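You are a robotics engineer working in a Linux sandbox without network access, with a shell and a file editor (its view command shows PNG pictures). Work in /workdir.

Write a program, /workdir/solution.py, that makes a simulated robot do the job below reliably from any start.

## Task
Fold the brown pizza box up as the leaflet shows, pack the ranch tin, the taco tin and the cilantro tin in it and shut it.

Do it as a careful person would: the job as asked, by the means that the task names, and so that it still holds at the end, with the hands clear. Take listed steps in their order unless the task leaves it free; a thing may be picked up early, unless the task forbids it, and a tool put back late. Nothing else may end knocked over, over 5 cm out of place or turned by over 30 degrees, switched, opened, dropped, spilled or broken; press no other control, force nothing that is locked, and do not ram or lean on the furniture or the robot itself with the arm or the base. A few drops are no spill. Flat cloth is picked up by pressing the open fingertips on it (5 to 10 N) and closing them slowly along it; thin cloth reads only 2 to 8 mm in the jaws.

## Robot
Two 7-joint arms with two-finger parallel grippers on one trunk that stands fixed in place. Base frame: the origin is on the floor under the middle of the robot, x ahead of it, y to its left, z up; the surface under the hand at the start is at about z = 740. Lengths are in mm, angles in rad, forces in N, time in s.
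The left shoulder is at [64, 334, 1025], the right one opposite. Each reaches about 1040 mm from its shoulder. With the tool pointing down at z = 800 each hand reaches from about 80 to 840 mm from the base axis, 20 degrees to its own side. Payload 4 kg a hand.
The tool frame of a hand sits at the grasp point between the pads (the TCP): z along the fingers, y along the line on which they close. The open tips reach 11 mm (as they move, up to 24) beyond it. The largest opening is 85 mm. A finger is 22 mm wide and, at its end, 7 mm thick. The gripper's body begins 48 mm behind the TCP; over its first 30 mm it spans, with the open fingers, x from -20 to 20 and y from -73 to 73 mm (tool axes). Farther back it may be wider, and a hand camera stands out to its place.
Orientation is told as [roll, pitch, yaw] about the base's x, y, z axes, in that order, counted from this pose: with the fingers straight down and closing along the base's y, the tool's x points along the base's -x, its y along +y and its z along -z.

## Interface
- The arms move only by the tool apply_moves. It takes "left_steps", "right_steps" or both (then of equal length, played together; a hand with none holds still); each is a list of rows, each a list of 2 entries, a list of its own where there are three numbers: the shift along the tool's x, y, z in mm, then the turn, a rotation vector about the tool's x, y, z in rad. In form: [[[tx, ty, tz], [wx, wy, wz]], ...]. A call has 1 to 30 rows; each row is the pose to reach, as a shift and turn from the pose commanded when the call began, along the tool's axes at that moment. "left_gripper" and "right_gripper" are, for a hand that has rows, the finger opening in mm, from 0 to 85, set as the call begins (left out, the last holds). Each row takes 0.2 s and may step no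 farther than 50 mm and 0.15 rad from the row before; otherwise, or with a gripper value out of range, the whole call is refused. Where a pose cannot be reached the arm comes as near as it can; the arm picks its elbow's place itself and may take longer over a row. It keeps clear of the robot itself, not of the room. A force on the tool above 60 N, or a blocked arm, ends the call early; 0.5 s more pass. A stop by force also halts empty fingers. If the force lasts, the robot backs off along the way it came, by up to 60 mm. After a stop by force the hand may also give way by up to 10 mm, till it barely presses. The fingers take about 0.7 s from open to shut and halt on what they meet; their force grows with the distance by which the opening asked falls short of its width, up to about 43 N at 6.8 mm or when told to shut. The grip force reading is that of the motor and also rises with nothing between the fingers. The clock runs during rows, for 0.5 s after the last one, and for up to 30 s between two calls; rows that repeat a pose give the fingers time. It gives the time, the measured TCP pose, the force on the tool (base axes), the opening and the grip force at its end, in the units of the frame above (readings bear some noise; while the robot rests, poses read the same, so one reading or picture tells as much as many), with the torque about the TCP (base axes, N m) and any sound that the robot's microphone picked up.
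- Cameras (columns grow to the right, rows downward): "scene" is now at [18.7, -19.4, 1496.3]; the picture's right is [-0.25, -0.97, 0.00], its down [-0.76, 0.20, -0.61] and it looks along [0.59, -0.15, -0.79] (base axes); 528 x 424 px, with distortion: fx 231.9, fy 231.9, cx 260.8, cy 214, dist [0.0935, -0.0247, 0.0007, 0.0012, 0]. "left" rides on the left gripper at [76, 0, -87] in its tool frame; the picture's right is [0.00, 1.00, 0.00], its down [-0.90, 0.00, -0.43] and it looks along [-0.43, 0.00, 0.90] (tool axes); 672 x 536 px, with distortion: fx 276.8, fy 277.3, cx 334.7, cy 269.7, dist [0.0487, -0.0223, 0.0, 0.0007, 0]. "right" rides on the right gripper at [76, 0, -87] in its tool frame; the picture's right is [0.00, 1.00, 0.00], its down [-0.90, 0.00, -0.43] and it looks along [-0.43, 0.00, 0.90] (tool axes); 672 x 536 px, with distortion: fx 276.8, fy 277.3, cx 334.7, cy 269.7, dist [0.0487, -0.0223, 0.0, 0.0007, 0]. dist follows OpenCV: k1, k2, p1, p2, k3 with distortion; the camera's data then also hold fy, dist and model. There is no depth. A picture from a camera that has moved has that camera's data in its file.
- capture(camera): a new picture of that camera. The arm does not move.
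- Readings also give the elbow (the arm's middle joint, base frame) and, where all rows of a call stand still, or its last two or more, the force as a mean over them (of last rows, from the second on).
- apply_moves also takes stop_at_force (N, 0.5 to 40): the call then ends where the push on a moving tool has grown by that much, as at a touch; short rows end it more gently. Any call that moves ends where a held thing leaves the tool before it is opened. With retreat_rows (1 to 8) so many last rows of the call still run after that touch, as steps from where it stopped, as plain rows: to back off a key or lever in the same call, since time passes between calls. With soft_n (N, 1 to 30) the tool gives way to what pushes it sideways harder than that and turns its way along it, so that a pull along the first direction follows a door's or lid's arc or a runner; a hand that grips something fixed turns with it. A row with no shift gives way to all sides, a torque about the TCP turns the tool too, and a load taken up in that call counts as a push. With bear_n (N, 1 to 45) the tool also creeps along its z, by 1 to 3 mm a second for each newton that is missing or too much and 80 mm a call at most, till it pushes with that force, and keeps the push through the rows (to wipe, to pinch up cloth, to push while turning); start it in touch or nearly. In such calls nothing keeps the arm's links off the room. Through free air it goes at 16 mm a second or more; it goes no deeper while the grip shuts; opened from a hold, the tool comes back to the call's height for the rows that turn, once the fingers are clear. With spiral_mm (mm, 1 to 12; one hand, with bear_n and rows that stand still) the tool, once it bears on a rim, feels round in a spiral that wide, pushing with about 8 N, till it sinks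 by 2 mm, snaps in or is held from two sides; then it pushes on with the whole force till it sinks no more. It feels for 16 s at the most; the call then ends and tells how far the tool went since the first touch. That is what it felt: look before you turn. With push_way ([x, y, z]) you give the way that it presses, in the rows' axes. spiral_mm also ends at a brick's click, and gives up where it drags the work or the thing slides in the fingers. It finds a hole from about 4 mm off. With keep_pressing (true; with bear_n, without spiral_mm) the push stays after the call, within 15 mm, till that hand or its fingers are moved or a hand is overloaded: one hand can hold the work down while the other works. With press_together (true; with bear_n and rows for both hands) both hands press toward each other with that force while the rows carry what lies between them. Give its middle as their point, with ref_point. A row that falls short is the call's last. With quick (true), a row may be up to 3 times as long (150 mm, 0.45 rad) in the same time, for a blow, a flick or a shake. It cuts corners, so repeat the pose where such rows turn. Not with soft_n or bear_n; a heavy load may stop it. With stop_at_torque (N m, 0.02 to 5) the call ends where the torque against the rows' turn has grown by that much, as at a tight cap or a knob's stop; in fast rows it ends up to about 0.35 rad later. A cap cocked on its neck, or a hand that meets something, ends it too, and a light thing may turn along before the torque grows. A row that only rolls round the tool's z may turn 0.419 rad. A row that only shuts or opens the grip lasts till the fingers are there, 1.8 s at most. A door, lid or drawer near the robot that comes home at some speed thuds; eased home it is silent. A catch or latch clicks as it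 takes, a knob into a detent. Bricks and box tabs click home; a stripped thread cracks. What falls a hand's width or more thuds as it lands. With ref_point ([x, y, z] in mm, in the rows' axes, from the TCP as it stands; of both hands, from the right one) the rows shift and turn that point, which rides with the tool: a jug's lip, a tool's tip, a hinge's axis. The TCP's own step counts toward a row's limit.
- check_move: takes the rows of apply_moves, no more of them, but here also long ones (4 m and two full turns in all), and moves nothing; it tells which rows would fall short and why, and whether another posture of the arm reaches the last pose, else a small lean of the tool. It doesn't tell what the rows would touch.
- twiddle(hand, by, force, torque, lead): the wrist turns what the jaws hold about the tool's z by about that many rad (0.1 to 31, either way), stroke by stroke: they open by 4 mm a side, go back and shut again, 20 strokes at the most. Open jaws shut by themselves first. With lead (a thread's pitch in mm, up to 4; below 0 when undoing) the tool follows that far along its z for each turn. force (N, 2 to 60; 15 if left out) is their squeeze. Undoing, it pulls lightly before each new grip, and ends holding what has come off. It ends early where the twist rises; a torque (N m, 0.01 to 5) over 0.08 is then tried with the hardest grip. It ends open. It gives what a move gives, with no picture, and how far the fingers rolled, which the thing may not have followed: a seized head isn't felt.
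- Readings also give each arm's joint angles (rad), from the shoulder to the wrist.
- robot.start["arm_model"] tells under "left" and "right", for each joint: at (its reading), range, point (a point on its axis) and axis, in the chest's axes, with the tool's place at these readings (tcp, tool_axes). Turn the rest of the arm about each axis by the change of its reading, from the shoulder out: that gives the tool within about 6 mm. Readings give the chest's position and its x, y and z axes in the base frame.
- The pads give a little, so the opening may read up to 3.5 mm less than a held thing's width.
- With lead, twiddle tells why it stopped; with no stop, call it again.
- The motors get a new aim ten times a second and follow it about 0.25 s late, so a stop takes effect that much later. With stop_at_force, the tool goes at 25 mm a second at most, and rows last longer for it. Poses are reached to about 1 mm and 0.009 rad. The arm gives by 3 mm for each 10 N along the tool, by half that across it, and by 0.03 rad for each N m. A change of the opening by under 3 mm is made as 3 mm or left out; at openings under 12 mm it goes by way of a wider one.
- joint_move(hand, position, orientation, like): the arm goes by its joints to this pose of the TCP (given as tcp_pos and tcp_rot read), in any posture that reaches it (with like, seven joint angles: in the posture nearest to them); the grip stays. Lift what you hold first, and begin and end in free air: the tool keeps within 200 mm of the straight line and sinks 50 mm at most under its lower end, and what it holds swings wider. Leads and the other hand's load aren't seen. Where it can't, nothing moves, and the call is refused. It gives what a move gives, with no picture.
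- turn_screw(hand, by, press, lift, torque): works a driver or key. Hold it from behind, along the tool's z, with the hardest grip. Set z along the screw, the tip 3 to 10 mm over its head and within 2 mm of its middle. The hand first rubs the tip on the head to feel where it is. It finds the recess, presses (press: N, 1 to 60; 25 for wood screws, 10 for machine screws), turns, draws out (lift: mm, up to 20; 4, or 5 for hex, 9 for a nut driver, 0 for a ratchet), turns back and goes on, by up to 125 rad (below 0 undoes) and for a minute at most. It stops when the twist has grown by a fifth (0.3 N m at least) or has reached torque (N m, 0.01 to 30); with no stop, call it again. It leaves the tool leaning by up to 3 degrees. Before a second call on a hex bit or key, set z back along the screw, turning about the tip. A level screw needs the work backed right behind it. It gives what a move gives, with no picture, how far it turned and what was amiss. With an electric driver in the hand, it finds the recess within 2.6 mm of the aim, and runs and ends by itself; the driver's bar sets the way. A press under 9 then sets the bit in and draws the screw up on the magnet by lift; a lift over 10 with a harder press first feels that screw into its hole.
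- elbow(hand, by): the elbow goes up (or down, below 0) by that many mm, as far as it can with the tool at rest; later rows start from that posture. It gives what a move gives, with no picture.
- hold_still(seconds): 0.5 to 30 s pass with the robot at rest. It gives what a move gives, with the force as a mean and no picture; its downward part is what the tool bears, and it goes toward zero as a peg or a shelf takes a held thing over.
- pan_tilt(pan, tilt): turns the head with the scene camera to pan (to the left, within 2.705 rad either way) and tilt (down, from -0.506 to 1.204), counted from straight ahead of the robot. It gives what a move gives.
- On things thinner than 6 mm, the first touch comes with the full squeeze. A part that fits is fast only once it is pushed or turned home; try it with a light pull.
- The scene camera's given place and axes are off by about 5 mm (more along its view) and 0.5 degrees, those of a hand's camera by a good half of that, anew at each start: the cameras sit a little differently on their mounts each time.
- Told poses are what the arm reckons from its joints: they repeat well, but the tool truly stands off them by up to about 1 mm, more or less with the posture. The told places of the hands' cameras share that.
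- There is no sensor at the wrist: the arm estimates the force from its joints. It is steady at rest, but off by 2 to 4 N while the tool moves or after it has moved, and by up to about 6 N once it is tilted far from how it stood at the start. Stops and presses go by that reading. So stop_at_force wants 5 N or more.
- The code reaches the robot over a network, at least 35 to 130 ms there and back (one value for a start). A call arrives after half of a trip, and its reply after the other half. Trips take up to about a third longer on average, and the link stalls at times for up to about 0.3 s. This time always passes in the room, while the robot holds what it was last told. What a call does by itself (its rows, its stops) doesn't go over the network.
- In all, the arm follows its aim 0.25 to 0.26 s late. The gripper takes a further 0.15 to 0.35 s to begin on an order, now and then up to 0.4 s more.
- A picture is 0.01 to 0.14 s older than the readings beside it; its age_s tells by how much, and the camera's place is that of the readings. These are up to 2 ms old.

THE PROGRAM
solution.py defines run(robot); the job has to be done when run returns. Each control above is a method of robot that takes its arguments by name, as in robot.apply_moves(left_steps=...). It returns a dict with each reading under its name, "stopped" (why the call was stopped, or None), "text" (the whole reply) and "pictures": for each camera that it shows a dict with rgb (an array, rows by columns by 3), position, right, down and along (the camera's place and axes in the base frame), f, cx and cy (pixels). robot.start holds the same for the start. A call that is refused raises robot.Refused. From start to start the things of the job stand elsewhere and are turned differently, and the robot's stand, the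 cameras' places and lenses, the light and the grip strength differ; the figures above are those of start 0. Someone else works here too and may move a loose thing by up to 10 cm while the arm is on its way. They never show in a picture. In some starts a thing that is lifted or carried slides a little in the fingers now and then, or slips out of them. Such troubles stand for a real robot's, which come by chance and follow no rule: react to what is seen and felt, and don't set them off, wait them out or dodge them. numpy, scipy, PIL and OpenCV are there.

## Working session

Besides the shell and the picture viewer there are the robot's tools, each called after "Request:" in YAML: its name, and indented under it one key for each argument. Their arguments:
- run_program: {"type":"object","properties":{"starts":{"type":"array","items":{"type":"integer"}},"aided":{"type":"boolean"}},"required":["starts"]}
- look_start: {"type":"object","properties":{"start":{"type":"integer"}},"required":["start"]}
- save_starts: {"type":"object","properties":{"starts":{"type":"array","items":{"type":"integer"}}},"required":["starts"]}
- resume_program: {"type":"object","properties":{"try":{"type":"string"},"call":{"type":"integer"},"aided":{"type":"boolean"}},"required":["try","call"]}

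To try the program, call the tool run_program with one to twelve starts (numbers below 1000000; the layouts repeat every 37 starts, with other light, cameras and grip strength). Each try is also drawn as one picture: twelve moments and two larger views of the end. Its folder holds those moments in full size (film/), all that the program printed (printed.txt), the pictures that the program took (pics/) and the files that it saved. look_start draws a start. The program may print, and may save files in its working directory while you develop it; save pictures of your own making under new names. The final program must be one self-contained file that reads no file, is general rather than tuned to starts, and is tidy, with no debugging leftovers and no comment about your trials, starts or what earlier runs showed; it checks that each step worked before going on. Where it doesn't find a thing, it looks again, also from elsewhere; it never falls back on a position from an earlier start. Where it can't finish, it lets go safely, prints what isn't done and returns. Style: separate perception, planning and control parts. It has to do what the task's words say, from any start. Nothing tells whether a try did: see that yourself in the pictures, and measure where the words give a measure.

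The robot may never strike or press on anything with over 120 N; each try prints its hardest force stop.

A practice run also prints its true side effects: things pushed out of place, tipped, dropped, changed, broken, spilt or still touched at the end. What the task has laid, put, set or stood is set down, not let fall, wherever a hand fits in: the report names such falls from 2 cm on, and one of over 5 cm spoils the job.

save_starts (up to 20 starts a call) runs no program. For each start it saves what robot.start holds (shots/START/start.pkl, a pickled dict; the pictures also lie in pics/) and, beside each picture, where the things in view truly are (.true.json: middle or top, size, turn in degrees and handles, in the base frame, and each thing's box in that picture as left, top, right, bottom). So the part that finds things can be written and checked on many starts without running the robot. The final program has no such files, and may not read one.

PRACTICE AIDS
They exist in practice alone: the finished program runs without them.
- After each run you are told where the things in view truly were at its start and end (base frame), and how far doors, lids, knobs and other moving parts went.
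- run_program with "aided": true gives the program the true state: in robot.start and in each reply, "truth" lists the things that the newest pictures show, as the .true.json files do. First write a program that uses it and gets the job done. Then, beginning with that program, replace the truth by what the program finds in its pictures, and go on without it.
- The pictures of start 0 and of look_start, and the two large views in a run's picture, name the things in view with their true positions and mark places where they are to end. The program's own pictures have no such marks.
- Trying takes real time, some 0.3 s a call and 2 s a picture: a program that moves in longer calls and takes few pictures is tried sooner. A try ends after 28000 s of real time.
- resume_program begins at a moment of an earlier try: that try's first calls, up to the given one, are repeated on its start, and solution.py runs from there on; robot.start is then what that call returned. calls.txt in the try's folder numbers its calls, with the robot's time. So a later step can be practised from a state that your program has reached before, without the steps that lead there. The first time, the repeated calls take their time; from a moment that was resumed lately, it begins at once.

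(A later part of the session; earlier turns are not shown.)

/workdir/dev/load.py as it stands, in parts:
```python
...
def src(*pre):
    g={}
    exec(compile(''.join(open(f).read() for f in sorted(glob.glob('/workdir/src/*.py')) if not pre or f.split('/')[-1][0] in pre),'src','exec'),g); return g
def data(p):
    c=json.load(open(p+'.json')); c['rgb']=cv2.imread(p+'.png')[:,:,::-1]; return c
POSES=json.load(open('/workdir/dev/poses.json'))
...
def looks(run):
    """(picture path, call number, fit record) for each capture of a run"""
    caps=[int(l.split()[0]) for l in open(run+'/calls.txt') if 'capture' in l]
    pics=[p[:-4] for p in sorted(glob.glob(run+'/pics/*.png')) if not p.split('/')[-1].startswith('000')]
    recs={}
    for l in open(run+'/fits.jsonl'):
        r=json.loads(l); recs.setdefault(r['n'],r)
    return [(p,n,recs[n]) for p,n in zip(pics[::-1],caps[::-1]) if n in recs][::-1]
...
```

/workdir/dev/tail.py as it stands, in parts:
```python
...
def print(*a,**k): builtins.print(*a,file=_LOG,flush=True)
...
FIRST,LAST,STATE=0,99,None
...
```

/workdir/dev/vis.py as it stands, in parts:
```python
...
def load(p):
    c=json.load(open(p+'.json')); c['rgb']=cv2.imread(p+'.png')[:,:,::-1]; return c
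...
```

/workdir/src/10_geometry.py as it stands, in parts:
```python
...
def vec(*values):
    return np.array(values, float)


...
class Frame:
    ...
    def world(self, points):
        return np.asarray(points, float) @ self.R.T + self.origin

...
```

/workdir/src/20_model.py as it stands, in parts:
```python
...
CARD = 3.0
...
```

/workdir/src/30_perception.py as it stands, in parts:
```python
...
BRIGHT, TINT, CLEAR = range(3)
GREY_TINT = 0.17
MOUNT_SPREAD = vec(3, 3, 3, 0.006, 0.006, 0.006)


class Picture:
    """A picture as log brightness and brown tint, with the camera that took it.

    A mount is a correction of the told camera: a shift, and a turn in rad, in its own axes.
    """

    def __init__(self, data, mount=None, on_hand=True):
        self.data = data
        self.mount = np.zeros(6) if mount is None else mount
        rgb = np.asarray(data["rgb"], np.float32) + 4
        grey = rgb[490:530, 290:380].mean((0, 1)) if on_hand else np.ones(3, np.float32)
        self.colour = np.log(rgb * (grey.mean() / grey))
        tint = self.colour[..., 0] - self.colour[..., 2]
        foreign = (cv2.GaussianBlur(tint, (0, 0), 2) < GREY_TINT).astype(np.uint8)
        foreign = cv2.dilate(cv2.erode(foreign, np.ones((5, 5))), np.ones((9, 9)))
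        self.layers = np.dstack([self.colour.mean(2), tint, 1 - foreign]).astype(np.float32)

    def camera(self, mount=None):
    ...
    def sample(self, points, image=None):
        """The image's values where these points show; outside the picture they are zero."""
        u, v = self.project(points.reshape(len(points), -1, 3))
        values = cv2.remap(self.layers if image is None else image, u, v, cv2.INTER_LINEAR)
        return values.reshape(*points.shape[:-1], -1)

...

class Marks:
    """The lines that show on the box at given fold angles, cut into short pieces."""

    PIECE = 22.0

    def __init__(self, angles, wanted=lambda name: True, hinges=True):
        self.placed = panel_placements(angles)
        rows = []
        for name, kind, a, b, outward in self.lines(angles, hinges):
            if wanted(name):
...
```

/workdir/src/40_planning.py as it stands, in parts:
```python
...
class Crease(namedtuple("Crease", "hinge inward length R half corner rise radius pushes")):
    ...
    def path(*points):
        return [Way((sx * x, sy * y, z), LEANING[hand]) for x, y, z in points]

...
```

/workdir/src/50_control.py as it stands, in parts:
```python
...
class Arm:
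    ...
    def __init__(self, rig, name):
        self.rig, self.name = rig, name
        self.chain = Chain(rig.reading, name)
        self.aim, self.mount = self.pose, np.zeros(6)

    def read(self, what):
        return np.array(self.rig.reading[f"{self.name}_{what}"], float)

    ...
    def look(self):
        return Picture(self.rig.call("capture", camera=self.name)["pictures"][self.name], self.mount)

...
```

```bash
cd /workdir && cat src/60_job*
```

```text
# ======================================================================================
# The job
# ======================================================================================

# The least angle at which a panel, let go, counts as folded.
FOLDED = {"side": 83, "ear": 76, "wing": 87, "flap": 48, "wall": 22}


class Job:
    TRIES = 3

    def __init__(self, robot):
        self.rig = Rig(robot)
        self.left, self.right = self.rig.left, self.rig.right
        self.attempt = 0
        self.frame = self.tray_frame = self.lid_frame = None
        self.angles = {}
        self.tins, self.first_seen, self.packed = {}, {}, {}
        self.edge = self.wall_y = self.grip_tilt = None

    def steps(self):
        return [
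            ("finding the blank", self.survey),
            ("lining up the cameras", self.calibrate),
            ("laying the blank out", self.lay_out),
            ("folding the sides", self.fold_sides),
            ("folding the back ears", self.fold_back_ears),
            ("folding the front ears", self.fold_front_ears),
            ("rolling the front wall", self.roll_front),
            ("locking the front wall", self.lock_front),
            ("raising the back wall", self.raise_back),
            ("folding the wings and the flap", self.fold_lid_edges),
            ("raising the lid", self.raise_lid),
            *[(f"packing the {name} tin", partial(self.pack, name)) for name in TIN_COLOURS],
            ("checking the tins", self.check_tins),
            ("shutting the lid", self.shut),
        ]

    def run(self):
        steps = self.steps()
        for number, (what, step) in enumerate(steps):
            for self.attempt in range(self.TRIES):
                try:
                    step()
                    break
                except Trouble as trouble:
                    print(f"Trouble with {what}: {trouble}.")
                    self.let_go(for_good=self.attempt == self.TRIES - 1)
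            else:
                print("Not done: " + ", ".join(name for name, _ in steps[number:]) + ".")
                return
        print("The box is folded, packed and shut.")

    def let_go(self, for_good):
        """Lift both hands off the card. A tin is kept for the next try, or else set down."""
        for arm in (self.right, self.left, self.right):
            try:
                arm.aim = arm.unloaded()
                if arm is self.right and self.holds_tin():
                    if not for_good:
                        arm.rise(RIM_Z + 25)
                        continue
                    arm.touch_down(TABLE, Way(arm.tip(TABLE) * (1, 1, 0), arm.aim.R, gap=TIN_WIDTH))
                    arm.grip(TIN_WIDTH + 9)
                elif 1.5 < arm.gap < 20:
                    arm.grip(30)
                arm.rise(130)
                arm.aim = arm.pose
            except Trouble as trouble:
                print(f"The {arm.name} hand is not clear: {trouble}.")

    # ---- looking

    def look(self, arm, unsure=()):
        """Find the box again from where a hand is, leaving out the panels whose angles are unsure."""
        def sure(name):
            return not any(hangs_from(name, root) for root in unsure)

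        for _ in range(3):
            picture = arm.look()
            fit = fit_box([picture], self.angles, self.frame, sure)
            if fit.quality < 0.62 or fit.support < 12:
                guesses = search_box(picture, self.angles, self.frame, 130, 30, sure)
                fit = max([fit] + [fit_box([picture], self.angles, guess, sure) for guess in guesses],
                          key=lambda f: f.support * f.quality)
            if fit.quality > 0.45 and fit.support > 12:
                self.frame = fit.frame
                return picture
            arm.move(Pose(arm.aim.p + 50 * UP, arm.aim.R))
        raise Trouble("the box is not to be seen")

    def folded(self, name):
        return self.angles.get(name, 0) >= FOLDED[name.split()[-1]]

    def check_folds(self, picture, names):
        for name in names:
            self.angles[name] = measure_fold(picture, self.frame, self.angles, name)
        for name in names:
            if not self.folded(name):
                raise Trouble(f"the {name} shows at {self.angles[name]:.0f} degrees")

    def note_sides(self, picture):
        for name in pair("side"):
            self.angles[name] = measure_fold(picture, self.frame, self.angles, name) or self.angles[name]

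    def note_tins(self, picture):
        for name in TIN_COLOURS:
            tin = find_tin(picture, name)
            if tin and tin.likeness > 0.45 and np.hypot(*tin.foot[:2]) < 1150:
                if name not in self.tins or tin.likeness > self.tins[name].likeness:
                    self.tins[name] = tin

    # ---- the blank

    def survey(self):
        shown = self.rig.robot.start["pictures"]
        pictures = [Picture(shown["left"]), Picture(shown["right"])]
        others = [(self.left, 450, 0), (self.right, 520, -290), (self.left, 600, 100), (self.left, 330, 0)]
        fits = []
        for looked in range(len(pictures) + len(others)):
            if looked >= len(pictures):
                if max(fit.support for fit in fits) > 45 and len(self.tins) == len(TIN_COLOURS):
                    break
                arm, x, y = others.pop(0)
                arm.follow(TABLE, Way((x, y, 300), tool_axes(0)))
                pictures.append(arm.look())
            picture = pictures[looked]
            self.note_tins(picture)
            if not fits or max(fit.support for fit in fits) < 70:
                guesses = search_box(picture, {}, Frame(540, -40, 0), 260, 50)
                fits += [fit_box([picture], {}, guess) for guess in guesses]
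        best = max(fits, key=lambda fit: fit.support)
        if best.support < 35 or best.quality < 0.45:
            raise Trouble("the blank is not to be seen")
        if len(self.tins) < len(TIN_COLOURS):
            raise Trouble("not all the tins are to be seen")
        self.frame = best.frame
        self.first_seen = {name: tin.foot for name, tin in self.tins.items()}
        self.wall_y = min(foot[1] for foot in self.first_seen.values()) - 66
        self.edge = find_table_edge(pictures + [Picture(shown["scene"], on_hand=False)], self.frame)

    def calibrate(self):
        """Find how each hand's camera sits, from views of the blank with the hand spun about."""
        self.right.travel(TABLE, Way((420, -260, 280), tool_axes(0)))
        self.right.swing(TABLE, Way((400, -280, 250), tool_axes(270)))
        self.left.swing(self.frame, Way((0, 110, 170), tool_axes(90)))
        seen = []
        for arm, views, rest in (
            (self.left, ((0, 60, 90), (-70, 60, 180), (0, 100, 270)), leaning("left", 0, 260, 130)),
            (self.right, ((0, -90, 270), (-70, -30, 180), (0, 10, 90)), leaning("right", 0, -110, 130)),
        ):
            arm.mount, pictures = np.zeros(6), []
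            for x, y, spin in views:
                arm.travel(self.frame, Way((x, y, 130), tool_axes(spin)), grip=0)
                pictures.append(self.look(arm))
            fit = fit_box(pictures, {}, self.frame, calibrate=True)
            if fit.quality < 0.55:
                raise Trouble("the views of the blank do not agree")
            self.frame, arm.mount = fit.frame, fit.mount
            arm.travel(self.frame, rest)
            seen += pictures
        self.tray_frame, self.lid_frame = plan_work_frames(
            self.frame, self.edge, find_clear_depth(seen, self.frame), [tin.foot for tin in self.tins.values()])

    def lay_out(self):
        """Slide the blank, under a fingertip at either end, to where it is to be folded."""
        goal, ends = self.tray_frame, {self.left: 260, self.right: -112}

        def move_both(frames, heights, force=0):
            self.rig.play({arm: [arm.pose_for(frame, leaning(arm.name, 0, y, CARD + height, (0, 0, force)))
                                 for frame in frames for height in heights] for arm, y in ends.items()})

        for _ in range(7):
            for arm, y in ends.items():
                arm.travel(self.frame, leaning(arm.name, 0, y, 100))
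            expected = self.frame
            self.look(self.right)
            if self.frame.apart(goal) < 14:
                return
            if self.frame.apart(expected) < 35:
                path, end = plan_drag(self.frame, goal)
                move_both([self.frame], (80, 45, 15, 4, 0))
                move_both([self.frame], (0, 0), 10)
                move_both(path, (0,), 10)
                move_both(path[-1:], (0, 15, 55, 95))
                self.frame = end
        raise Trouble("the blank does not follow the fingers")

    # ---- the tray

    def fold_sides(self):
        arm = self.right
        arm.travel(self.frame, leaning("right", 0, -120, 130))
        self.look(arm, pair("side"))
        holder = Holder(self.left, self.frame, 35, 45)
        for sx in (1, -1):
            name = paired("side", sx)
            if not self.folded(name):
                self.fold_side(sx, holder)
                arm.travel(self.frame, leaning("right", sx * 70, -80, 110), leaning("right", sx * 30, -70, 90))
                self.angles.update({name: 90, paired("front ear", sx): -32, paired("back ear", sx): -32})
                self.check_folds(self.look(arm, [name]), [name])
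        holder.release()
        arm.travel(self.frame, leaning("right", 0, -90, 110))

    def fold_side(self, sx, holder):
        """The card springs back, so the side is pressed well past the upright."""
        arm, frame, crease = self.right, holder.frame, side_crease(sx)
        holder.brace(9 * crease.inward)
        arm.travel(frame, leaning("right", sx * 130, -110, 110))
        if self.angles.get(paired("side", sx), 0) < 30:
            crease = raise_edge(arm, frame, crease, holder)
        aim = 144
        arm.follow(frame, *crease.sweep_over(134), crease.sweep(140, 12), *[crease.sweep(aim, 18)] * 2)
        for _ in range(5):
            aim += np.clip(0.8 * (151 - crease.angle_at(arm.tip(frame, crease.corner))), -6, 4)
            arm.follow(frame, *[crease.sweep(aim, 18)] * 4)
        arm.follow(frame, crease.sweep(141, 6), *crease.sweep_back(141))

    def fold_ear(self, arm, sx, sy):
        there, back = ear_paths(arm.name, sx, sy)
        arm.follow(self.frame, *there, step=20)
        arm.follow(self.frame, *back, step=25)

    def fold_back_ears(self):
        arm, ears = self.left, pair("back ear")
        arm.travel(self.frame, leaning("left", 0, 130, 110))
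        self.look(arm, ears)
        holder = Holder(self.right, self.frame, -35, 18)
        for sx in (1, -1):
            if not self.folded(paired("back ear", sx)):
                self.fold_ear(arm, sx, 1)
        holder.release()
        self.right.travel(self.frame, leaning("right", 0, -110, 120))
        arm.travel(self.frame, leaning("left", 0, 80, 90))
        self.angles.update(dict.fromkeys(pair("side"), 80) | dict.fromkeys(ears, 96))
        picture = self.look(arm, pair("side"))
        self.note_sides(picture)
        self.check_folds(picture, ears)

    def fold_front_ears(self):
        """Folding the ears leans the sides out, so these are pushed upright again, too."""
        arm, ears = self.right, pair("front ear")
        arm.travel(self.frame, leaning("right", 0, -110, 120))
        self.look(arm, pair("side"))
        holder = Holder(self.left, self.frame, 35, 25)
        for sx in (-1, 1):
            clear = leaning("right", sx * 110, -120, 100)
            arm.travel(self.frame, clear)
            if not self.folded(paired("front ear", sx)):
                self.fold_ear(arm, sx, -1)
            arm.follow(self.frame, clear, *straighten_path(sx), clear, step=25)
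        holder.release()
        self.left.travel(self.frame, leaning("left", 0, 150, 130))
        arm.travel(self.frame, leaning("right", 0, -60, 90))
        self.angles.update(dict.fromkeys(pair("side"), 90) | dict.fromkeys(ears, 95))
        self.check_folds(self.look(arm, pair("side")), pair("side") + ears)

    def roll_front(self):
        arm, half_rolled = self.right, "inner wall" in self.angles
        if self.folded("front wall"):
            return
        if self.attempt:
            self.left.travel(self.frame, leaning("left", 0, 150, 130))
            arm.travel(self.frame, leaning("right", 0, -40, 130), grip=0)
            self.look(arm, ["front wall"])
        frame = self.frame
        arm.travel(frame, Way((0, -200, 130), FRONT_CREASE.R), grip=0)
        holder = Holder(self.left, frame, 40, 45)
        if not half_rolled:
            holder.brace(8 * EY)
            raise_edge(arm, frame, FRONT_CREASE, holder)
            arm.follow(frame, *front_sweep_path())
        holder.brace(3 * EY)
        for gap, ways in roll_stages(half_rolled):
            arm.follow(frame, *ways, grip=gap, step=15)
        for height, pull in ((6, 0), (6, 0), (6, 0), (9, 0), (12, 0), (9, 12), (9, -12), (6, 0), (6, 0)):
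            arm.follow(frame, *[astride_front(-69, height, 20, (0, pull, 0))] * 7, grip=0)
            if arm.gap < 12:
                break
        if arm.gap < 6:
            raise Trouble("the front wall got away from the fingers")
        if arm.gap > 12:
            self.angles.update({"front wall": 15, "wall top": 57, "inner wall": 35})
            arm.grip(85, 6)
            raise Trouble("the inner wall does not go home")
        self.angles.update({"front wall": 90, "wall top": 85, "inner wall": 95} | dict.fromkeys(pair("front ear"), 90))
        arm.follow(frame, *[pinching_front()] * 3)
        holder.release()
        self.left.travel(frame, leaning("left", 0, 240, 130))
        arm.follow(self.lid_frame, pinching_front(), step=15)
        self.frame = self.lid_frame
        arm.follow(self.frame, *[astride_front(-53, 10, 60)] * 5, astride_front(-53, 100, 60), grip=60)

    def view_tray(self):
        self.right.rise(100)
        self.right.travel(self.frame, leaning("right", 0, -30, 130), grip=0)
        return self.look(self.right, ["back wall"])

    def lock_front(self):
        """Press the front wall's top till the inner wall's tabs click into their slots."""
        if self.attempt:
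            self.pinch_front()
            self.unpinch_front()
        self.view_tray()
        for x in (0, 50, -50):
            if self.rig.clicks >= 2:
                return
            frame = Frame(*self.frame.world((x, 0, 0))[:2], self.frame.yaw)
            presses = [on_rim(0, press) for press in (0, 8, 16, 24, 24, 8)]
            self.right.follow(frame, *[on_rim(0, 0, height) for height in (60, 30, 5)], *presses,
                              on_rim(0, 0, 10), on_rim(0, 0, 60))
        if self.rig.clicks < 2:
            raise Trouble("the tabs did not click")

    # ---- the lid

    def pinch_front(self):
        arm = self.right
        self.view_tray()
        arm.travel(self.frame, astride_front(-65, 100, 36), grip=36)
        arm.follow(self.frame, astride_front(-65, 60, 36), astride_front(-65, 18, 36), step=25)
        arm.follow(self.frame, *[pinching_front()] * 6, grip=0)
        if not 6 < arm.gap < 12:
            raise Trouble("the fingers missed the front wall")

    def unpinch_front(self):
        self.right.follow(self.frame, *[astride_front(-65, 12, 36)] * 5, astride_front(-65, 100, 36), grip=36)

    def swing_lid_up(self, length):
        """Tip the box so that the left fingers get under the lid, and sweep the lid upright."""
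        arm, frame = self.left, self.frame
        arm.rise(170)
        arm.travel(frame, behind_lid(200), behind_lid(25), grip=0)
        self.right.follow(frame, *[pinching_front(tilt, 4) for tilt in (0, 3, 6, 9, 11)])
        arm.follow(frame, under_lid(19, length, -6), step=20)
        self.right.follow(frame, *[pinching_front(tilt, 8) for tilt in (8, 5, 2, 0)])
        angles = (*range(22, 60, 5), *range(65, 101, 10), *[108] * 6)
        arm.follow(frame, *[under_lid(angle, length) for angle in angles], step=20)
        arm.follow(frame, *[under_lid(angle, length, 0) for angle in (95, 80, 65, 50, 40)],
                   under_lid(36, length, -25), step=30)
        arm.travel(frame, over_lid(320), over_lid(200))
        self.angles["lid"] = 4
        self.check_folds(arm.look(), ["back wall"])

    def raise_back(self):
        """Crease the back wall, then lay the lid back so that the table can bear it for its own folds."""
        self.pinch_front()
        self.swing_lid_up(LID_LENGTH + FLAP_LENGTH)
        self.left.follow(self.frame, *lay_back_path(), step=30)
        self.rig.wait(3)
        self.left.travel(self.frame, leaning("left", 0, 240, 140))
        self.angles.update({"back wall": 1, "lid": 0})
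        self.unpinch_front()

    def fold_lid_edges(self):
        arm, view = self.left, leaning("left", 0, 220, 140)
        folds = {"far wing": (wing_crease(1), 168, 4), "near wing": (wing_crease(-1), 168, 4),
                 "flap": (FLAP_CREASE, 115, 3)}
        arm.travel(self.frame, view)
        self.look(arm, folds)
        arm.travel(self.frame, leaning("left", 0, 340, 120))
        self.right.travel(self.frame, leaning("right", 0, -60, 130), leaning("right", 0, 195, 130), grip=0)
        holder = Holder(self.right, self.frame, 195, 35, above=100)
        for name, (crease, end, dwell) in folds.items():
            if not self.folded(name):
                clear = crease.way(vec(crease.edge()[0], 320, 110))
                holder.brace(7 * crease.inward)
                arm.travel(self.frame, clear)
                if self.angles.get(name, 0) < 30:
                    crease = raise_edge(arm, self.frame, crease, holder)
                arm.follow(self.frame, *crease.sweep_over(end), crease.sweep(end, 5))
                self.rig.wait(dwell)
                arm.follow(self.frame, *crease.sweep_back(end), clear)
                self.angles[name] = 0.57 * end
        arm.travel(self.frame, leaning("left", 0, 340, 120))
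        holder.release(110)
        self.right.travel(self.frame, leaning("right", 0, 150, 130), leaning("right", 0, -60, 130))
        arm.travel(self.frame, view)
        self.check_folds(self.look(arm, folds), folds)

    def raise_lid(self):
        self.pinch_front()
        self.swing_lid_up(LID_LENGTH + 1)
        self.left.travel(self.frame, over_lid(320), behind_lid(200))
        self.unpinch_front()

    # ---- the tins

    def pack(self, name):
        self.packed.pop(name, None)
        if self.holds_tin():
            self.place_tin(name)
        else:
            tin = self.seek_tin(name)
            if not lies_packed(self.frame.local(tin.foot)):
                self.pick_tin(name, tin)
                self.place_tin(name)
        self.note_packed(self.view_tray(), name)
        if name not in self.packed:
            raise Trouble(f"the {name} tin does not lie well in the box")

    def check_tins(self):
        picture = self.view_tray()
        for name in TIN_COLOURS:
            self.packed.pop(name, None)
            self.note_packed(picture, name)
        for name in TIN_COLOURS:
            if name not in self.packed:
                self.pack(name)

    def note_packed(self, picture, name):
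        tin = find_tin(picture, name, CARD)
        if tin and tin.likeness > 0.6:
            self.tins[name], place = tin, self.frame.local(tin.foot)[:2]
            if lies_packed(place):
                self.packed[name] = place

    def seek_tin(self, name):
        """Look for a tin where it was last seen, then about the board and the box."""
        arm, last = self.right, self.tins[name].foot
        places = [last, (last + self.frame.origin) / 2, self.frame.origin, self.first_seen[name],
                  self.frame.world((-120, -150, 0)), self.frame.world((120, -150, 0))]
        for heading in (-30, -80):
            for x, y, _ in places:
                view = Way((min(x, 720), max(y, self.wall_y + 130), 150), tin_tool(heading, 10))
                arm.rise(100)
                arm.travel(TABLE, view, grip=TIN_OPENING)
                tin = find_standing_tin(arm.look(), name)
                if tin and tin.likeness > 0.5:
                    return tin
        raise Trouble(f"the {name} tin is not to be seen")

    def pick_tin(self, name, tin):
        """Come down on a tin until it and its neighbours are seen where they were thought to be, and take it."""
        arm = self.right
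        self.tins[name] = tin
        for _ in range(5):
            feet = {key: TABLE.local(tin.foot) for key, tin in self.tins.items()}
            obstacles = tin_obstacles(feet[name], [feet[key] for key in feet if key != name], self.wall_y, self.frame)
            heading, tilt = plan_tin_grip(feet[name], obstacles, arm.chain.shoulder)
            R = tin_tool(heading, tilt)
            arm.travel(TABLE, about_tin(feet[name] + 60 * UP, R, tilt), grip=TIN_OPENING)
            picture = arm.look()
            for other in self.tins.keys() - self.packed.keys() - {name}:
                seen = find_standing_tin(picture, other)
                self.tins[other] = seen if seen and seen.likeness > 0.75 else self.tins[other]
            self.tins[name] = find_standing_tin(picture, name) or self.seek_tin(name)
            if all(np.linalg.norm(TABLE.local(self.tins[key].foot) - feet[key]) < 10 for key in feet):
                break
        else:
            raise Trouble(f"the {name} tin is not found in the same place twice")
        foot, self.grip_tilt = TABLE.local(self.tins[name].foot), tilt
        arm.follow(TABLE, about_tin(foot + 22 * UP, R, tilt), step=20)
        arm.touch_down(TABLE, about_tin(foot, R, tilt), force=10)
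        if arm.tip(TABLE)[2] > about_tin(foot, R, tilt).tip[2] + 10:
            raise Trouble(f"the fingers did not get down beside the {name} tin")
        arm.grip(TIN_WIDTH - 8, 5)
        lift = plan_tin_lift(foot, self.frame)
        self.carry(name, TABLE, about_tin(foot + 8 * UP, R, tilt), about_tin(foot + lift * UP, R, tilt))

    def holds_tin(self):
        return abs(self.right.gap - TIN_WIDTH) < 4.5 and self.right.read("grasp_force") > 10

    def carry(self, name, frame, *ways):
        arrived = self.holds_tin() and self.right.follow(frame, *ways, step=30, may_stop=True)
        if not (arrived and self.holds_tin()):
            self.tins[name] = Tin(TABLE.world(self.right.tip(TABLE) * (1, 1, 0)), 0.0)
            raise Trouble(f"the {name} tin is not safe in the fingers")

    def place_tin(self, name):
        """Carry a tin low, lift it over the rim, look for room, and set it down."""
        arm, holding = self.right, partial(holding_tin, self.grip_tilt)
        wanted = TIN_PLACES[sorted(self.tins, key=lambda other: self.first_seen[other][0]).index(name)]
        if arm.tip(self.frame)[2] < RIM_Z + 12:
            self.carry(name, self.frame, holding(0, -165, 42), holding(-10, -135, RIM_Z + 15))
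        self.carry(name, self.frame, holding(-25, -10, RIM_Z + 15))
        picture = self.look(arm, ["back wall"])
        for other in self.packed:
            self.note_packed(picture, other)
        place = plan_tin_place(wanted, self.packed.values())
        self.carry(name, self.frame, holding(*place, RIM_Z + 15), holding(*place, 30))
        for force in (7, 10):
            arm.touch_down(self.frame, holding(*place, -4), force)
            if arm.tip(self.frame)[2] < holding(*place, CARD + 15).tip[2]:
                break
        else:
            raise Trouble(f"the {name} tin does not get down to the bottom")
        self.tins[name] = Tin(self.frame.world((*place, CARD)), 0.0)
        arm.grip(TIN_WIDTH + 9)
        arm.rise(120)

    # ---- shutting

    def shut(self):
        """The right fingers hold the front wall and guide the flap in, while the left ones bring the lid down."""
        left, right = self.left, self.right
        if self.attempt:
            left.travel(self.frame, over_lid(320), behind_lid(200), grip=0)
            self.view_tray()
        frame = self.frame
        rim = Frame(*frame.world(1.5 * self.attempt * EY)[:2], frame.yaw)

        def lower_lid(angle, lean=None):
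            paths = {left: left.through([left.pose_for(frame, on_lid(angle))], 15)}
            if lean is not None:
                paths[right] = right.through([right.pose_for(rim, on_rim(lean))], 15)
            self.rig.play(paths)
            if left.force(frame)[2] > 15:
                raise Trouble("the lid is caught")

        right.follow(rim, *[on_rim(15, 0, height) for height in (60, 30, 5)],
                     *[on_rim(15, press) for press in (0, 8, 16, 20)], on_rim(20), on_rim(25), grip=0)
        left.follow(frame, under_lid(36, LID_LENGTH, -25), under_lid(38, LID_LENGTH, -4))
        left.follow(frame, *[under_lid(angle, LID_LENGTH) for angle in range(44, 81, 9)],
                    *[on_lid(angle) for angle in (*range(80, 151, 10), 154)], step=20)
        for angle, lean in ((153, 18), (151, 11), (149, 4), (148, -3), (153, -3), (157, -3), (161, -3),
                            (165, -2), (168, 2), (171, 7), (173, 13)):
            lower_lid(angle, lean)
        right.follow(rim, on_rim(15, 8), on_rim(15, 0), on_rim(15, 0, 6), leaning("right", 0, -105, 70),
                     leaning("right", 0, -130, 120))
        for angle in (176, 179, 181):
            lower_lid(angle)
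        left.rise(150)
        left.travel(frame, leaning("left", 0, 250, 200))
        right.travel(frame, leaning("right", 0, -50, 110))
        if not lid_is_down(self.look(right, ["back wall"]), self.frame, self.angles):
            raise Trouble("the lid does not stay down")
        right.travel(frame, leaning("right", 0, -130, 200))


def run(robot):
    Job(robot).run()
```

```bash
cd /workdir && cat dev/tail.py dev/load.py; cat S2; ls runs | tail -20; ls dev
```

```text
# ================= DEV TAIL =================
import sys, pickle, base64, builtins, json, traceback
np.set_printoptions(suppress=True,precision=1,linewidth=250)
_LOG=open('log.txt','w')
def print(*a,**k): builtins.print(*a,file=_LOG,flush=True)
KEYS=['left side','right side','left front ear','right front ear','left back ear','right back ear','front wall','wall top','inner wall','back wall','lid','left lid wing','right lid wing','lid flap']
SH=['Ns','Fs','Nfe','Ffe','Nbe','Fbe','fw','top','in','bw','lid','Nw','Fw','flap']
PIV={'left side':(-91.4,0),'right side':(91.4,0),'front wall':(0,-86.6),'back wall':(0,86.6)}
G={'n':0,'ang':{},'job':None,'tf':None,'T':{}}
def tru(r):
    t=r.get('truth') or []
    if isinstance(t,dict): t=t['things']
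    return {x['name'].replace('brown pizza box','').strip():x for x in t}
def true_frame(t):
    if '' not in t: return None
    b=t['']; a=[(0,0)]; w=[b['centre'][:2]]
    for k,v in PIV.items():
        if k in t: a.append(v); w.append(t[k]['pivot'][:2])
    a=np.array(a,float); w=np.array(w,float); a0=a-a.mean(0); w0=w-w.mean(0)
    y=np.arctan2((a0[:,0]*w0[:,1]-a0[:,1]*w0[:,0]).sum(),(a0*w0).sum())/DEG if len(a)>3 else b['yaw']
    o=w.mean(0)-turn(UP,y)[:2,:2]@a.mean(0)
    return Frame(o[0]+OFF[0],o[1]+OFF[1],y)
OFF=(0.5,0.5)
def fr(F): return f'({F.x:.1f},{F.y:.1f},{F.yaw:.1f})'
def dfr(F,T): return f'({F.x-T.x:.1f},{F.y-T.y:.1f},{F.yaw-T.yaw:.1f})' if T else '-'
_call=Rig.call
def call(self,control,**a):
    r=_call(self,control,**a); G['n']+=1
    f=sys._getframe(1); names=[]
    while f:
        if f.f_code.co_name not in ('play','move','follow','call','run','<module>','look2','step2'): names.append(f.f_code.co_name)
        if f.f_code.co_name=='step2': break
        f=f.f_back
    t=tru(r); G['T'].update(t); G['last']=t; tf=true_frame(t); G['tf']=tf or G['tf']; F=G['job'].frame or TABLE
    s=f"{G['n']:3d} {r.get('time_s',0):5.1f} {'<'.join(names[:2])} {'' if control=='apply_moves' else control}"
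    if control!='capture':
        for arm in (self.left,self.right):
            if arm.name+'_steps' in a or a.get('hand')==arm.name or control=='hold_still':
                s+=f" {arm.name[0].upper()}{arm.tip(F)} F{arm.force(F).round(0).astype(int)} g{arm.gap:.0f}"
                if arm.name=='right' and G['job'].wall_y and arm.read('elbow')[1]-G['job'].wall_y<75: s+=f" ELB-{100-(arm.read('elbow')[1]-G['job'].wall_y):02.0f}"
                if control!='apply_moves' and control!='hold_still': s+=f" q{arm.read('joint angles')}"
    for k,sh in zip(KEYS,SH):
        if k in t and abs(t[k]['now']-G['ang'].get(k,0))>1.4: G['ang'][k]=t[k]['now']; s+=f" {sh}={t[k]['now']:.0f}"
    for k in ('ranch tin','taco tin','cilantro tin'):
        if k in t:
            c=np.array(t[k]['centre'],float); o=G.setdefault(k,c)
            if np.abs(c-o).max()>2.5: G[k]=c; s+=f" {k[:2]}{F.local(c).round().astype(int)}"+(f"tilt{t[k]['tilt']}" if t[k]['tilt'] else '')
    if tf and (G.get('shown') is None or tf.apart(G['shown'])>3): G['shown']=tf; s+=f" box{fr(tf)}"+(f" tilt{t['']['tilt']}" if t['']['tilt'] else '')
    s+=' '+' '.join(l for l in r['text'].split('\n') if any(w in l for w in ('heard','short','reach','meet')) and 'truth' not in l and control!='elbow')[:160]
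    if r.get('stopped'): s+=' STOP '+r['stopped'][:140]
    print(' '.join(s.split()).replace('[ ','['))
    return r
Rig.call=call
_fit=fit_box
def fit_box(pictures,angles,frame,wanted=lambda n:True,calibrate=False):
    f=_fit(pictures,angles,frame,wanted,calibrate)
    print(f"    fit {fr(f.frame)} err{dfr(f.frame,G['tf'])} q{f.quality:.2f} s{f.support:.0f}"+(f" mount {f.mount[:3]} {f.mount[3:]*1000}" if calibrate else ''))
    if not calibrate:
        with open('fits.jsonl','a') as o: o.write(json.dumps(dict(n=G['n'],angles=angles,sure=[n for n in PANELS if wanted(n)],frame=[frame.x,frame.y,frame.yaw],mount=list(pictures[0].mount),tf=G['tf'] and [G['tf'].x,G['tf'].y,G['tf'].yaw],true={k:G['T'][k]['now'] for k in KEYS if k in G['T']}))+'\n')
    return f
_mf=measure_fold
def measure_fold(picture,frame,angles,name,*a,**k):
    r=_mf(picture,frame,angles,name,*a,**k); key=name.replace('far','right').replace('near ','left ').replace('wing','lid wing').replace('flap','lid flap')
    T=G['T'].get(key,{}).get('now'); print(f"    {name}={r:.0f} true {T}"+(' MISMEASURED' if T is not None and abs(T-r)>8 else '')); return r
_ft=find_tin
def find_tin(picture,name,height=BOARD_HEIGHT):
    t=_ft(picture,name,height); T=G['T'].get(name+' tin')
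    if G['n']: print(f"    tin {name} h{height}",t and f"{t.foot} like {t.likeness:.2f}",T and (T['centre'],T['tilt']))
    return t
_pw=plan_work_frames
def plan_work_frames(blank,edge,clear,tins):
    r=_pw(blank,edge,clear,tins); print(f"    plan blank{fr(blank)} edge {edge} clear +{clear-blank.x:.0f} ->",fr(r[0]),fr(r[1])); return r
_pg=plan_tin_grip
def plan_tin_grip(foot,obs,sh):
    r=_pg(foot,obs,sh); print('    grip',r,'crowding %.1f'%crowding(about_tin(foot,tin_tool(*r),r[1]),obs)); return r
FINE=()
_play=Rig.play
def play(self,paths,grips=None,may_stop=False,**o):
    f=sys._getframe(1); names=set()
    while f: names.add(f.f_code.co_name); f=f.f_back
    if not names&set(FINE) or 'travel' in names or '__init__' in names: return _play(self,paths,grips,may_stop,**o)
    n=max(map(len,paths.values()))
    for i in range(n):
        if not _play(self,{a:p[i:i+1] for a,p in paths.items()},grips if i==0 else None,may_stop,**o): return False
    return True
Rig.play=play
_steps=Job.steps
FIRST,LAST,STATE=0,99,None
def steps(self):
    out=[]
    for i,(what,fn) in enumerate(_steps(self)):
        def step2(i=i,what=what,fn=fn):
            print(f'== {i} {what} call {G["n"]}')
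            st={k:v for k,v in self.__dict__.items() if k not in ('rig','left','right')}
            enc=lambda v:('F',v.x,v.y,v.yaw) if isinstance(v,Frame) else v
            st={k:enc(v) for k,v in st.items()}; st['tins']={k:(v.foot.tolist(),v.likeness) for k,v in self.tins.items()}
            st['arms']={a.name:(a.aim.p.tolist(),a.aim.R.tolist(),a.mount.tolist()) for a in (self.left,self.right)}; st['clicks']=self.rig.clicks; st['n']=G['n']; st['model']=G['model']
            json.dump(st,open(f'state_{i}_{G["n"]}.json','w'),default=lambda v:v.tolist())
            fn()
        if FIRST<=i<=LAST: out.append((what,step2))
    return out
Job.steps=steps
def run(robot):
    if STATE:
        G['model']=STATE.pop('model'); robot.start.update(G['model'])
    else: G['model']={k:robot.start[k] for k in ('arm_model','chest position','chest axes')}
    job=G['job']=Job(robot); G['T']=tru(robot.start); G['tf']=true_frame(G['T'])
    if STATE:
        for n,(p,R,m) in STATE.pop('arms').items(): a=getattr(job,n); a.aim=Pose(np.array(p),np.array(R)); a.mount=np.array(m)
        job.rig.clicks=STATE.pop('clicks'); G['n']=STATE.pop('n')
        for k,v in STATE.items(): setattr(job,k,Frame(*v[1:]) if isinstance(v,list) and v and v[0]=='F' else v)
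        job.first_seen={k:np.array(v) for k,v in job.first_seen.items()}
        job.tins={k:Tin(np.array(v[0]),v[1]) for k,v in job.tins.items()}
    try: main(job)
    except Exception: print(traceback.format_exc())
    print('END',' '.join(f"{sh}={G['T'][k]['now']:.0f}" for k,sh in zip(KEYS,SH) if k in G['T']))
def main(job): job.run()
import json,glob,cv2,numpy as np,time,pickle
def src(*pre):
    g={}
    exec(compile(''.join(open(f).read() for f in sorted(glob.glob('/workdir/src/*.py')) if not pre or f.split('/')[-1][0] in pre),'src','exec'),g); return g
def data(p):
    c=json.load(open(p+'.json')); c['rgb']=cv2.imread(p+'.png')[:,:,::-1]; return c
POSES=json.load(open('/workdir/dev/poses.json'))
np.set_printoptions(suppress=True,precision=2,linewidth=200)
def draw(pic,marks,frame,M=None):
    im=np.clip(np.array(pic.data['rgb'])*1.5,0,255).astype(np.uint8)[:,:,::-1].copy()
    a=frame.world(marks.centre-marks.span*.3); b=frame.world(marks.centre+marks.span*.3)
    ua,va=pic.project(a); ub,vb=pic.project(b); st=M.strength()[0] if M else None
    for i in range(len(a)):
        if M and not M.seen[i]: continue
        if min(ua[i],ub[i])<-50: continue
        col=(0,int(255*min(1,st[i]*1.5)),int(255*(1-min(1,st[i]*1.5)))) if M else (255,0,0)
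        cv2.line(im,(int(ua[i]*16),int(va[i]*16)),(int(ub[i]*16),int(vb[i]*16)),col,1,cv2.LINE_AA,4)
    return im
KEY=lambda n:n.replace('far','right').replace('near','left').replace('wing','lid wing').replace('flap','lid flap')
def looks(run):
    """(picture path, call number, fit record) for each capture of a run"""
    caps=[int(l.split()[0]) for l in open(run+'/calls.txt') if 'capture' in l]
    pics=[p[:-4] for p in sorted(glob.glob(run+'/pics/*.png')) if not p.split('/')[-1].startswith('000')]
    recs={}
    for l in open(run+'/fits.jsonl'):
        r=json.loads(l); recs.setdefault(r['n'],r)
    return [(p,n,recs[n]) for p,n in zip(pics[::-1],caps[::-1]) if n in recs][::-1]
def true_angles(g,r): return {n:r['true'][KEY(n)] for n in g['PANELS'] if KEY(n) in r['true']}
#!/bin/bash
# ./S2 run : short summary of each start of a run
for d in /workdir/runs/$1_start*; do echo "## ${d##*/} $(grep -c . $d/calls.txt) calls"; grep -h "Trouble\|Not done\|^END\|STOP\|Error\|meet\|short\|reach\|plan \|thud\|MISMEAS" $d/log.txt | grep -v "held thing left.*roll_front\|roll_front.*held thing left\|touch_down.*changed by" | cut -c1-${W:-190}; grep -o "ELB-[0-9]*" $d/log.txt | sort | tail -1; done
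066_start13
066_start2
066_start24
066_start32
066_start36
067_start0
067_start2
067_start32
067_start36
068_start0
068_start2
068_start32
068_start36
069_start0
070_start0
071_start0
072_start0
073_start0
074_start0
075_start0
geo.py
kin.py
lay.py
lib0.py
lib1.py
lib2.py
lib3.py
load.py
o1.py
o2.py
o3.py
p1.py
p2.py
p3.py
p4.py
p5.py
p6.py
p7.py
p8.py
p9.py
poses.json
snap.py
src_060
src_066
src_068
t1.py
t2.py
t3.py
t4.py
tables.json
tail.py
templ.npy
top.py
vis.py
x.py
x_true.py
```

```bash
cd /workdir && ls shots | head -50 | tr '\n' ' '; ls shots | wc -l; ls shots/0 shots/0/pics; cat > dev/w1.py <<'E'
import sys; sys.path.insert(0,'dev')
from load import *
g=src('1','2','3')
for run in sorted(glob.glob('runs/06[68]_start*')):
    out={'left':[],'right':[]}
    for p,n,r in looks(run):
        d=data(p); cam=p.split('_')[-1]
        rgb=d['rgb'].astype(np.float32)+4
        grey=rgb[490:530,290:380].mean((0,1))
        pic=g['Picture'](d,np.array(r['mount']),on_hand=False)
        F=g['Frame'](*r['tf'])
        pts=np.array([(x,y,3) for x in range(-60,61,15) for y in list(range(-50,60,15))+list(range(160,280,15))],float)
        v=pic.sample(F.world(pts)[None])[0]; ok=v[:,0]>3.6
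        out[cam].append((np.log(grey[0]/grey[2]),grey.mean(),np.percentile(v[ok,1],40) if ok.any() else np.nan))
    for cam in out:
        a=np.array(out[cam]); print(run[5:],cam,'grip tint',np.percentile(a[:,0],[0,50,100]),'lum',np.percentile(a[:,1],[0,50,100]).round(),'card raw',np.nanpercentile(a[:,2],[0,50,100]),'diff',np.nanpercentile(a[:,2]-a[:,0],[0,50,100]))
E
python3 dev/w1.py
```

```text
0 1 10 11 12 13 14 15 16 17 18 19 2 20 21 22 23 24 25 26 27 28 29 3 30 31 32 33 34 35 36 4 5 6 7 8 9 37
shots/0:
pics
start.pkl

shots/0/pics:
000_left.json
000_left.png
000_left.true.json
000_right.json
000_right.png
000_right.true.json
000_scene.json
000_scene.png
000_scene.true.json
066_start0 left grip tint [0.08 0.16 0.22] lum [24. 26. 35.] card raw [0.45 0.45 0.46] diff [0.23 0.3  0.37]
066_start0 right grip tint [0.08 0.24 0.33] lum [15. 19. 26.] card raw [0.17 0.46 0.48] diff [-0.07  0.22  0.37]
066_start13 left grip tint [0.1  0.22 0.28] lum [19. 22. 33.] card raw [0.51 0.53 0.53] diff [0.25 0.31 0.43]
066_start13 right grip tint [0.21 0.36 0.43] lum [22. 26. 35.] card raw [0.59 0.64 0.7 ] diff [0.18 0.27 0.42]
066_start2 left grip tint [-0.08  0.03  0.09] lum [19. 30. 57.] card raw [0.41 0.42 0.43] diff [0.34 0.39 0.5 ]
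066_start2 right grip tint [-0.    0.04  0.17] lum [21. 32. 36.] card raw [0.05 0.4  0.46] diff [0.01 0.34 0.4 ]
066_start24 left grip tint [0.06 0.18 0.25] lum [29. 33. 66.] card raw [0.48 0.48 0.49] diff [0.23 0.3  0.42]
066_start24 right grip tint [0.06 0.13 0.25] lum [23. 31. 38.] card raw [0.17 0.46 0.51] diff [0.06 0.32 0.4 ]
066_start32 left grip tint [0.09 0.26 0.32] lum [18. 21. 29.] card raw [0.52 0.52 0.52] diff [0.2  0.26 0.42]
066_start32 right grip tint [0.16 0.29 0.41] lum [14. 18. 23.] card raw [0.2  0.51 0.55] diff [-0.09  0.22  0.35]
066_start36 left grip tint [0.03 0.14 0.18] lum [23. 23. 40.] card raw [0.42 0.42 0.43] diff [0.25 0.28 0.38]
066_start36 right grip tint [0.16 0.22 0.26] lum [19. 26. 31.] card raw [0.45 0.5  0.56] diff [0.23 0.29 0.35]
068_start0 left grip tint [0.08 0.19 0.26] lum [23. 25. 35.] card raw [0.45 0.45 0.46] diff [0.19 0.27 0.37]
068_start0 right grip tint [0.08 0.24 0.29] lum [17. 19. 26.] card raw [0.45 0.46 0.48] diff [0.18 0.21 0.38]
068_start2 left grip tint [-0.08  0.03  0.08] lum [20. 28. 50.] card raw [0.41 0.42 0.43] diff [0.34 0.39 0.5 ]
068_start2 right grip tint [-0.    0.03  0.17] lum [21. 31. 34.] card raw [0.34 0.4  0.47] diff [0.26 0.36 0.45]
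068_start32 left grip tint [0.09 0.26 0.32] lum [17. 21. 32.] card raw [0.51 0.52 0.53] diff [0.21 0.26 0.42]
068_start32 right grip tint [0.15 0.29 0.33] lum [17. 18. 26.] card raw [0.5  0.51 0.59] diff [0.18 0.22 0.35]
068_start36 left grip tint [0.03 0.15 0.18] lum [22. 24. 40.] card raw [0.42 0.43 0.43] diff [0.24 0.28 0.39]
068_start36 right grip tint [0.16 0.22 0.25] lum [20. 26. 31.] card raw [0.47 0.49 0.57] diff [0.23 0.28 0.36]
```

```bash
cd /workdir && cat > dev/w2.py <<'E'
import sys; sys.path.insert(0,'dev')
from load import *
g=src('1','2','3')
print(list(POSES.items())[:1])
rows=[]
for s in range(37):
  for cam in ('left','right'):
    p=f'shots/{s}/pics/000_{cam}'; d=data(p); T=json.load(open(p+'.true.json')); T=T['things'] if isinstance(T,dict) else T
    T={t['name']:t for t in T}
    rgb=d['rgb'].astype(np.float32)+4
    grey=np.log(rgb[490:530,290:380].mean((0,1)))
    pic=g['Picture'](d,on_hand=False)
    P=POSES[str(s)]; F=g['Frame'](*P[:3]) if isinstance(P,list) else None
    pts=np.array([(x,y,3) for x in range(-60,61,15) for y in list(range(-170,280,15))],float)
    v=pic.sample(F.world(pts)[None],pic.colour)[0]; ok=v.mean(1)>3.6
    c=np.median(v[ok],0) if ok.sum()>30 else np.full(3,np.nan)
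    b=np.full(3,np.nan)
    if all(k+' tin' in T for k in ('ranch','taco','cilantro')):
        C=np.array([T[k+' tin']['centre'] for k in ('ranch','taco','cilantro')],float); C[:,2]=748
        a=np.linspace(0,6.28,24); ring=np.vstack([c0+40*np.c_[np.cos(a),np.sin(a),0*a] for c0 in C])
        v=pic.sample(ring[None],pic.colour)[0]; ok=v.mean(1)>3.6
        if ok.sum()>20: b=np.median(v[ok],0)
    ch=lambda c:(c[0]-c[1],c[1]-c[2])
    rows.append((*ch(c),*ch(c-grey),*ch(c-b),c.mean(),*ch(b-grey)))
rows=np.array(rows)
for i,n in enumerate('card_rg card_gb c-grip_rg c-grip_gb c-board_rg c-board_gb bright b-grip_rg b-grip_gb'.split()): print(n,np.nanpercentile(rows[:,i],[0,10,50,90,100]),np.isfinite(rows[:,i]).sum())
print(np.nanpercentile(rows[:,0]+rows[:,1],[0,10,50,90,100]),np.nanpercentile(rows[:,2]+rows[:,3],[0,10,50,90,100]),np.nanpercentile(rows[:,4]+rows[:,5],[0,10,50,90,100]))
E
python3 dev/w2.py
```

```text
[('0', [545.2479357152116, -118.98359128248771, 0.4968739833802105])]
card_rg [0.08 0.12 0.17 0.2  0.24] 74
card_gb [0.22 0.25 0.29 0.34 0.39] 74
c-grip_rg [0.07 0.1  0.13 0.15 0.18] 74
c-grip_gb [0.13 0.18 0.21 0.23 0.26] 74
c-board_rg [0.12 0.14 0.15 0.17 0.17] 73
c-board_gb [0.21 0.22 0.23 0.25 0.27] 73
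bright [4.23 4.34 4.49 4.72 4.8 ] 74
b-grip_rg [-0.09 -0.05 -0.02 -0.    0.02] 73
b-grip_gb [-0.11 -0.05 -0.03 -0.    0.03] 73
[0.31 0.38 0.47 0.53 0.62] [0.2  0.27 0.34 0.38 0.42] [0.34 0.36 0.39 0.4  0.42]
```

```bash
cd /workdir && cp -r src dev/src_075 && python3 - <<'E'
import re
p='src/30_perception.py'; s=open(p).read()
old=s[s.index('GREY_TINT = 0.17'):s.index('        tint = self.colour[..., 0]')]
new='''MOUNT_SPREAD = vec(3, 3, 3, 0.006, 0.006, 0.006)
# Colours are log red, green and blue against grey; the tint is red less blue.
CARD_COLOUR, GRIPPER_COLOUR = vec(0.38, 0.23, 0), vec(0.10, 0.06, 0)
GREY_TINT = 0.24


class Picture:
    """A picture as log brightness and brown tint, with the camera that took it.

    A mount is a correction of the told camera: a shift, and a turn in rad, in its own axes.
    Till a hand camera's colour cast is known, it is guessed from the gripper's black body.
    """

    def __init__(self, data, mount=None, cast=None):
        self.data = data
        self.mount = np.zeros(6) if mount is None else mount
        raw = np.log(np.asarray(data["rgb"], np.float32) + 4)
        self.cast = raw[490:530, 290:380].mean((0, 1)) - GRIPPER_COLOUR if cast is None else cast
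        self.colour = raw - (self.cast - self.cast.mean()).astype(np.float32)
'''
s=s.replace(old,new)
s=s.replace('''class Marks:
''','''def measure_cast(pictures, blank):
    """The colour cast of the camera that took these pictures of the flat blank."""
    points = blank.world([[(x, y, CARD) for x in range(-70, 71, 10)] for y in range(-170, 281, 10)])
    shown = np.vstack([(picture.sample(points, picture.colour) + picture.cast)[picture.sample(points)[..., CLEAR] > 0.9]
                       for picture in pictures])
    return np.median(shown - shown.mean(1, keepdims=True), 0) - CARD_COLOUR


class Marks:
''',1)
open(p,'w').write(s)
p='src/50_control.py'; s=open(p).read()
s=s.replace("self.aim, self.mount = self.pose, np.zeros(6)","self.aim, self.mount, self.cast = self.pose, np.zeros(6), None")
s=s.replace('["pictures"][self.name], self.mount)','["pictures"][self.name], self.mount, self.cast)')
s=s.rstrip('\n')+'\n\n\n'
open(p,'w').write(s)
p='src/60_job.py'; s=open(p).read()
s=s.replace('Picture(shown["scene"], on_hand=False)','Picture(shown["scene"], cast=np.zeros(3))')
s=s.replace("self.frame, arm.mount = fit.frame, fit.mount\n","self.frame, arm.mount, arm.cast = fit.frame, fit.mount, measure_cast(pictures, fit.frame)\n")
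open(p,'w').write(s)
p='dev/tail.py'; s=open(p).read()
s=s.replace("a.mount.tolist()) for a in","a.mount.tolist(),a.cast if a.cast is None else a.cast.tolist()) for a in")
s=s.replace("for n,(p,R,m) in STATE.pop('arms').items(): a=getattr(job,n);","for n,(p,R,m,*c) in STATE.pop('arms').items(): a=getattr(job,n); a.cast=np.array(c[0]) if c and c[0] else None;")
s=s.replace("mount=list(pictures[0].mount),","mount=list(pictures[0].mount),cast=pictures[0].cast.tolist(),")
open(p,'w').write(s)
E
cat > dev/w3.py <<'E'
import sys; sys.path.insert(0,'dev')
from load import *
from multiprocessing import Pool
g=src('1','2','3')
go={}; exec(''.join(open(f).read() for f in sorted(glob.glob('/workdir/dev/src_075/[123]*.py'))),go)
def one(run):
    L=looks(run); out=[]; cast={}
    for cam in ('left','right'):
        first=[(p,r) for p,n,r in L if p.endswith(cam)][:3]
        cast[cam]=g['measure_cast']([g['Picture'](data(p)) for p,r in first],g['Frame'](*first[0][1]['tf']))
    for i,(p,n,r) in enumerate(L):
        d=data(p); res=[]
        for G,kw in ((go,{}),(g,{'cast':cast[p.split('_')[-1]]} if i>=6 else {})):
            pic=G['Picture'](d,np.array(r['mount']),**kw)
            f=G['fit_box']([pic],r['angles'],G['Frame'](*r['frame']),lambda n:n in r['sure'])
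            res+=[f.quality,f.support,f.frame.x-r['tf'][0],f.frame.y-r['tf'][1],f.frame.yaw-r['tf'][2]]
        out.append((n,*res))
    return run,np.array(out)
with Pool(6) as P:
    for run,a in P.map(one,sorted(glob.glob('runs/06[68]_start*'))):
        print(run[5:],len(a),'old q',np.percentile(a[:,1],[0,50]),'s',np.percentile(a[:,2],[0,10,50]).round(),'new q',np.percentile(a[:,6],[0,50]),'s',np.percentile(a[:,7],[0,10,50]).round(),'err',np.abs(a[6:,3:6]).max(0).round(1),np.abs(a[6:,8:11]).max(0).round(1))
        for r in a[6:]:
            if r[7]<16 or r[6]<.55 or np.abs(r[8:10]).max()>3.5: print('    ',r.round(1))
E
nproc; time python3 dev/w3.py
```

```text
2
066_start0 30 old q [0.64 0.7 ] s [14. 21. 46.] new q [0.61 0.69] s [20. 22. 53.] err [2.  2.9 0.6] [1.7 3.1 0.7]
066_start13 30 old q [0.33 0.72] s [17. 19. 46.] new q [0.33 0.72] s [18. 19. 46.] err [ 2.5 15.2  2. ] [ 2.5 15.2  2. ]
     [ 33.    0.3  34.5   1.4 -15.2  -0.4   0.3  34.5   1.4 -15.2  -0.4]
066_start2 31 old q [0.38 0.71] s [10. 17. 46.] new q [0.38 0.71] s [12. 17. 45.] err [15.3  3.7  0.7] [15.3  3.7  0.7]
     [34.   0.4 38.9 15.3  0.  -0.3  0.4 38.9 15.3  0.  -0.3]
     [232.    0.6   9.7  -0.1  -2.1   0.5   0.7  12.4  -2.3  -2.4   0.1]
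     [285.    0.7  32.1   0.3  -3.7   0.1   0.7  32.1   0.3  -3.7   0.1]
066_start24 29 old q [0.61 0.73] s [16. 21. 53.] new q [0.61 0.73] s [16. 21. 53.] err [2.2 2.  1.5] [2.2 2.  1.5]
     [147.    0.7  15.7  -1.6   0.5  -0.4   0.7  15.7  -1.6   0.5  -0.4]
066_start32 31 old q [0.31 0.73] s [ 5. 16. 39.] new q [0.31 0.74] s [15. 20. 41.] err [13.1 22.3  0.7] [ 3.  22.3  0.9]
     [ 34.    0.3  32.3   1.1 -22.3  -0.2   0.3  35.5   1.1 -22.3  -0.3]
     [181.    0.7  15.    0.1   2.7   0.    0.7  15.    0.1   2.7   0. ]
     [280.    0.8  35.5   1.7  -3.7  -0.3   0.8  41.2   1.5  -3.9  -0.4]
066_start36 29 old q [0.59 0.74] s [14. 21. 43.] new q [0.58 0.74] s [15. 23. 44.] err [2.  3.6 1.5] [1.9 3.6 1.5]
     [160.    0.6  14.2  -0.    1.3  -0.2   0.7  15.2  -0.    1.2  -0.2]
     [198.    0.7  15.1  -0.2   0.1  -0.    0.7  15.1  -0.2   0.1  -0. ]
     [289.    0.8  39.9   1.   -3.6  -0.1   0.8  39.9   1.   -3.6  -0.1]
068_start0 21 old q [0.5  0.69] s [ 4. 11. 42.] new q [0.6  0.68] s [25. 31. 53.] err [2.2 3.6 0.9] [2.4 2.  0.8]
068_start2 28 old q [0.4  0.72] s [24. 29. 50.] new q [0.41 0.72] s [23. 28. 49.] err [13.5  2.2  0.6] [13.6  2.2  0.6]
     [35.   0.4 41.  13.5 -0.4 -0.1  0.4 40.8 13.6 -0.4 -0.1]
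     [215.    0.7  36.    6.4   0.5   0.3   0.7  36.6   6.3   0.7   0.4]
068_start32 30 old q [0.39 0.7 ] s [ 3. 14. 40.] new q [0.53 0.69] s [19. 26. 48.] err [2.7 2.5 1.1] [2.5 2.5 1.3]
068_start36 28 old q [0.16 0.71] s [15. 24. 47.] new q [0.34 0.72] s [22. 25. 47.] err [12.7 15.6  0.5] [17.3  2.1  1.3]
     [32.   0.2 15.2 12.7 15.6  0.2  0.3 35.  17.3  0.1 -1.3]
real	0m28.283s
user	0m53.464s
sys	0m1.764s
```

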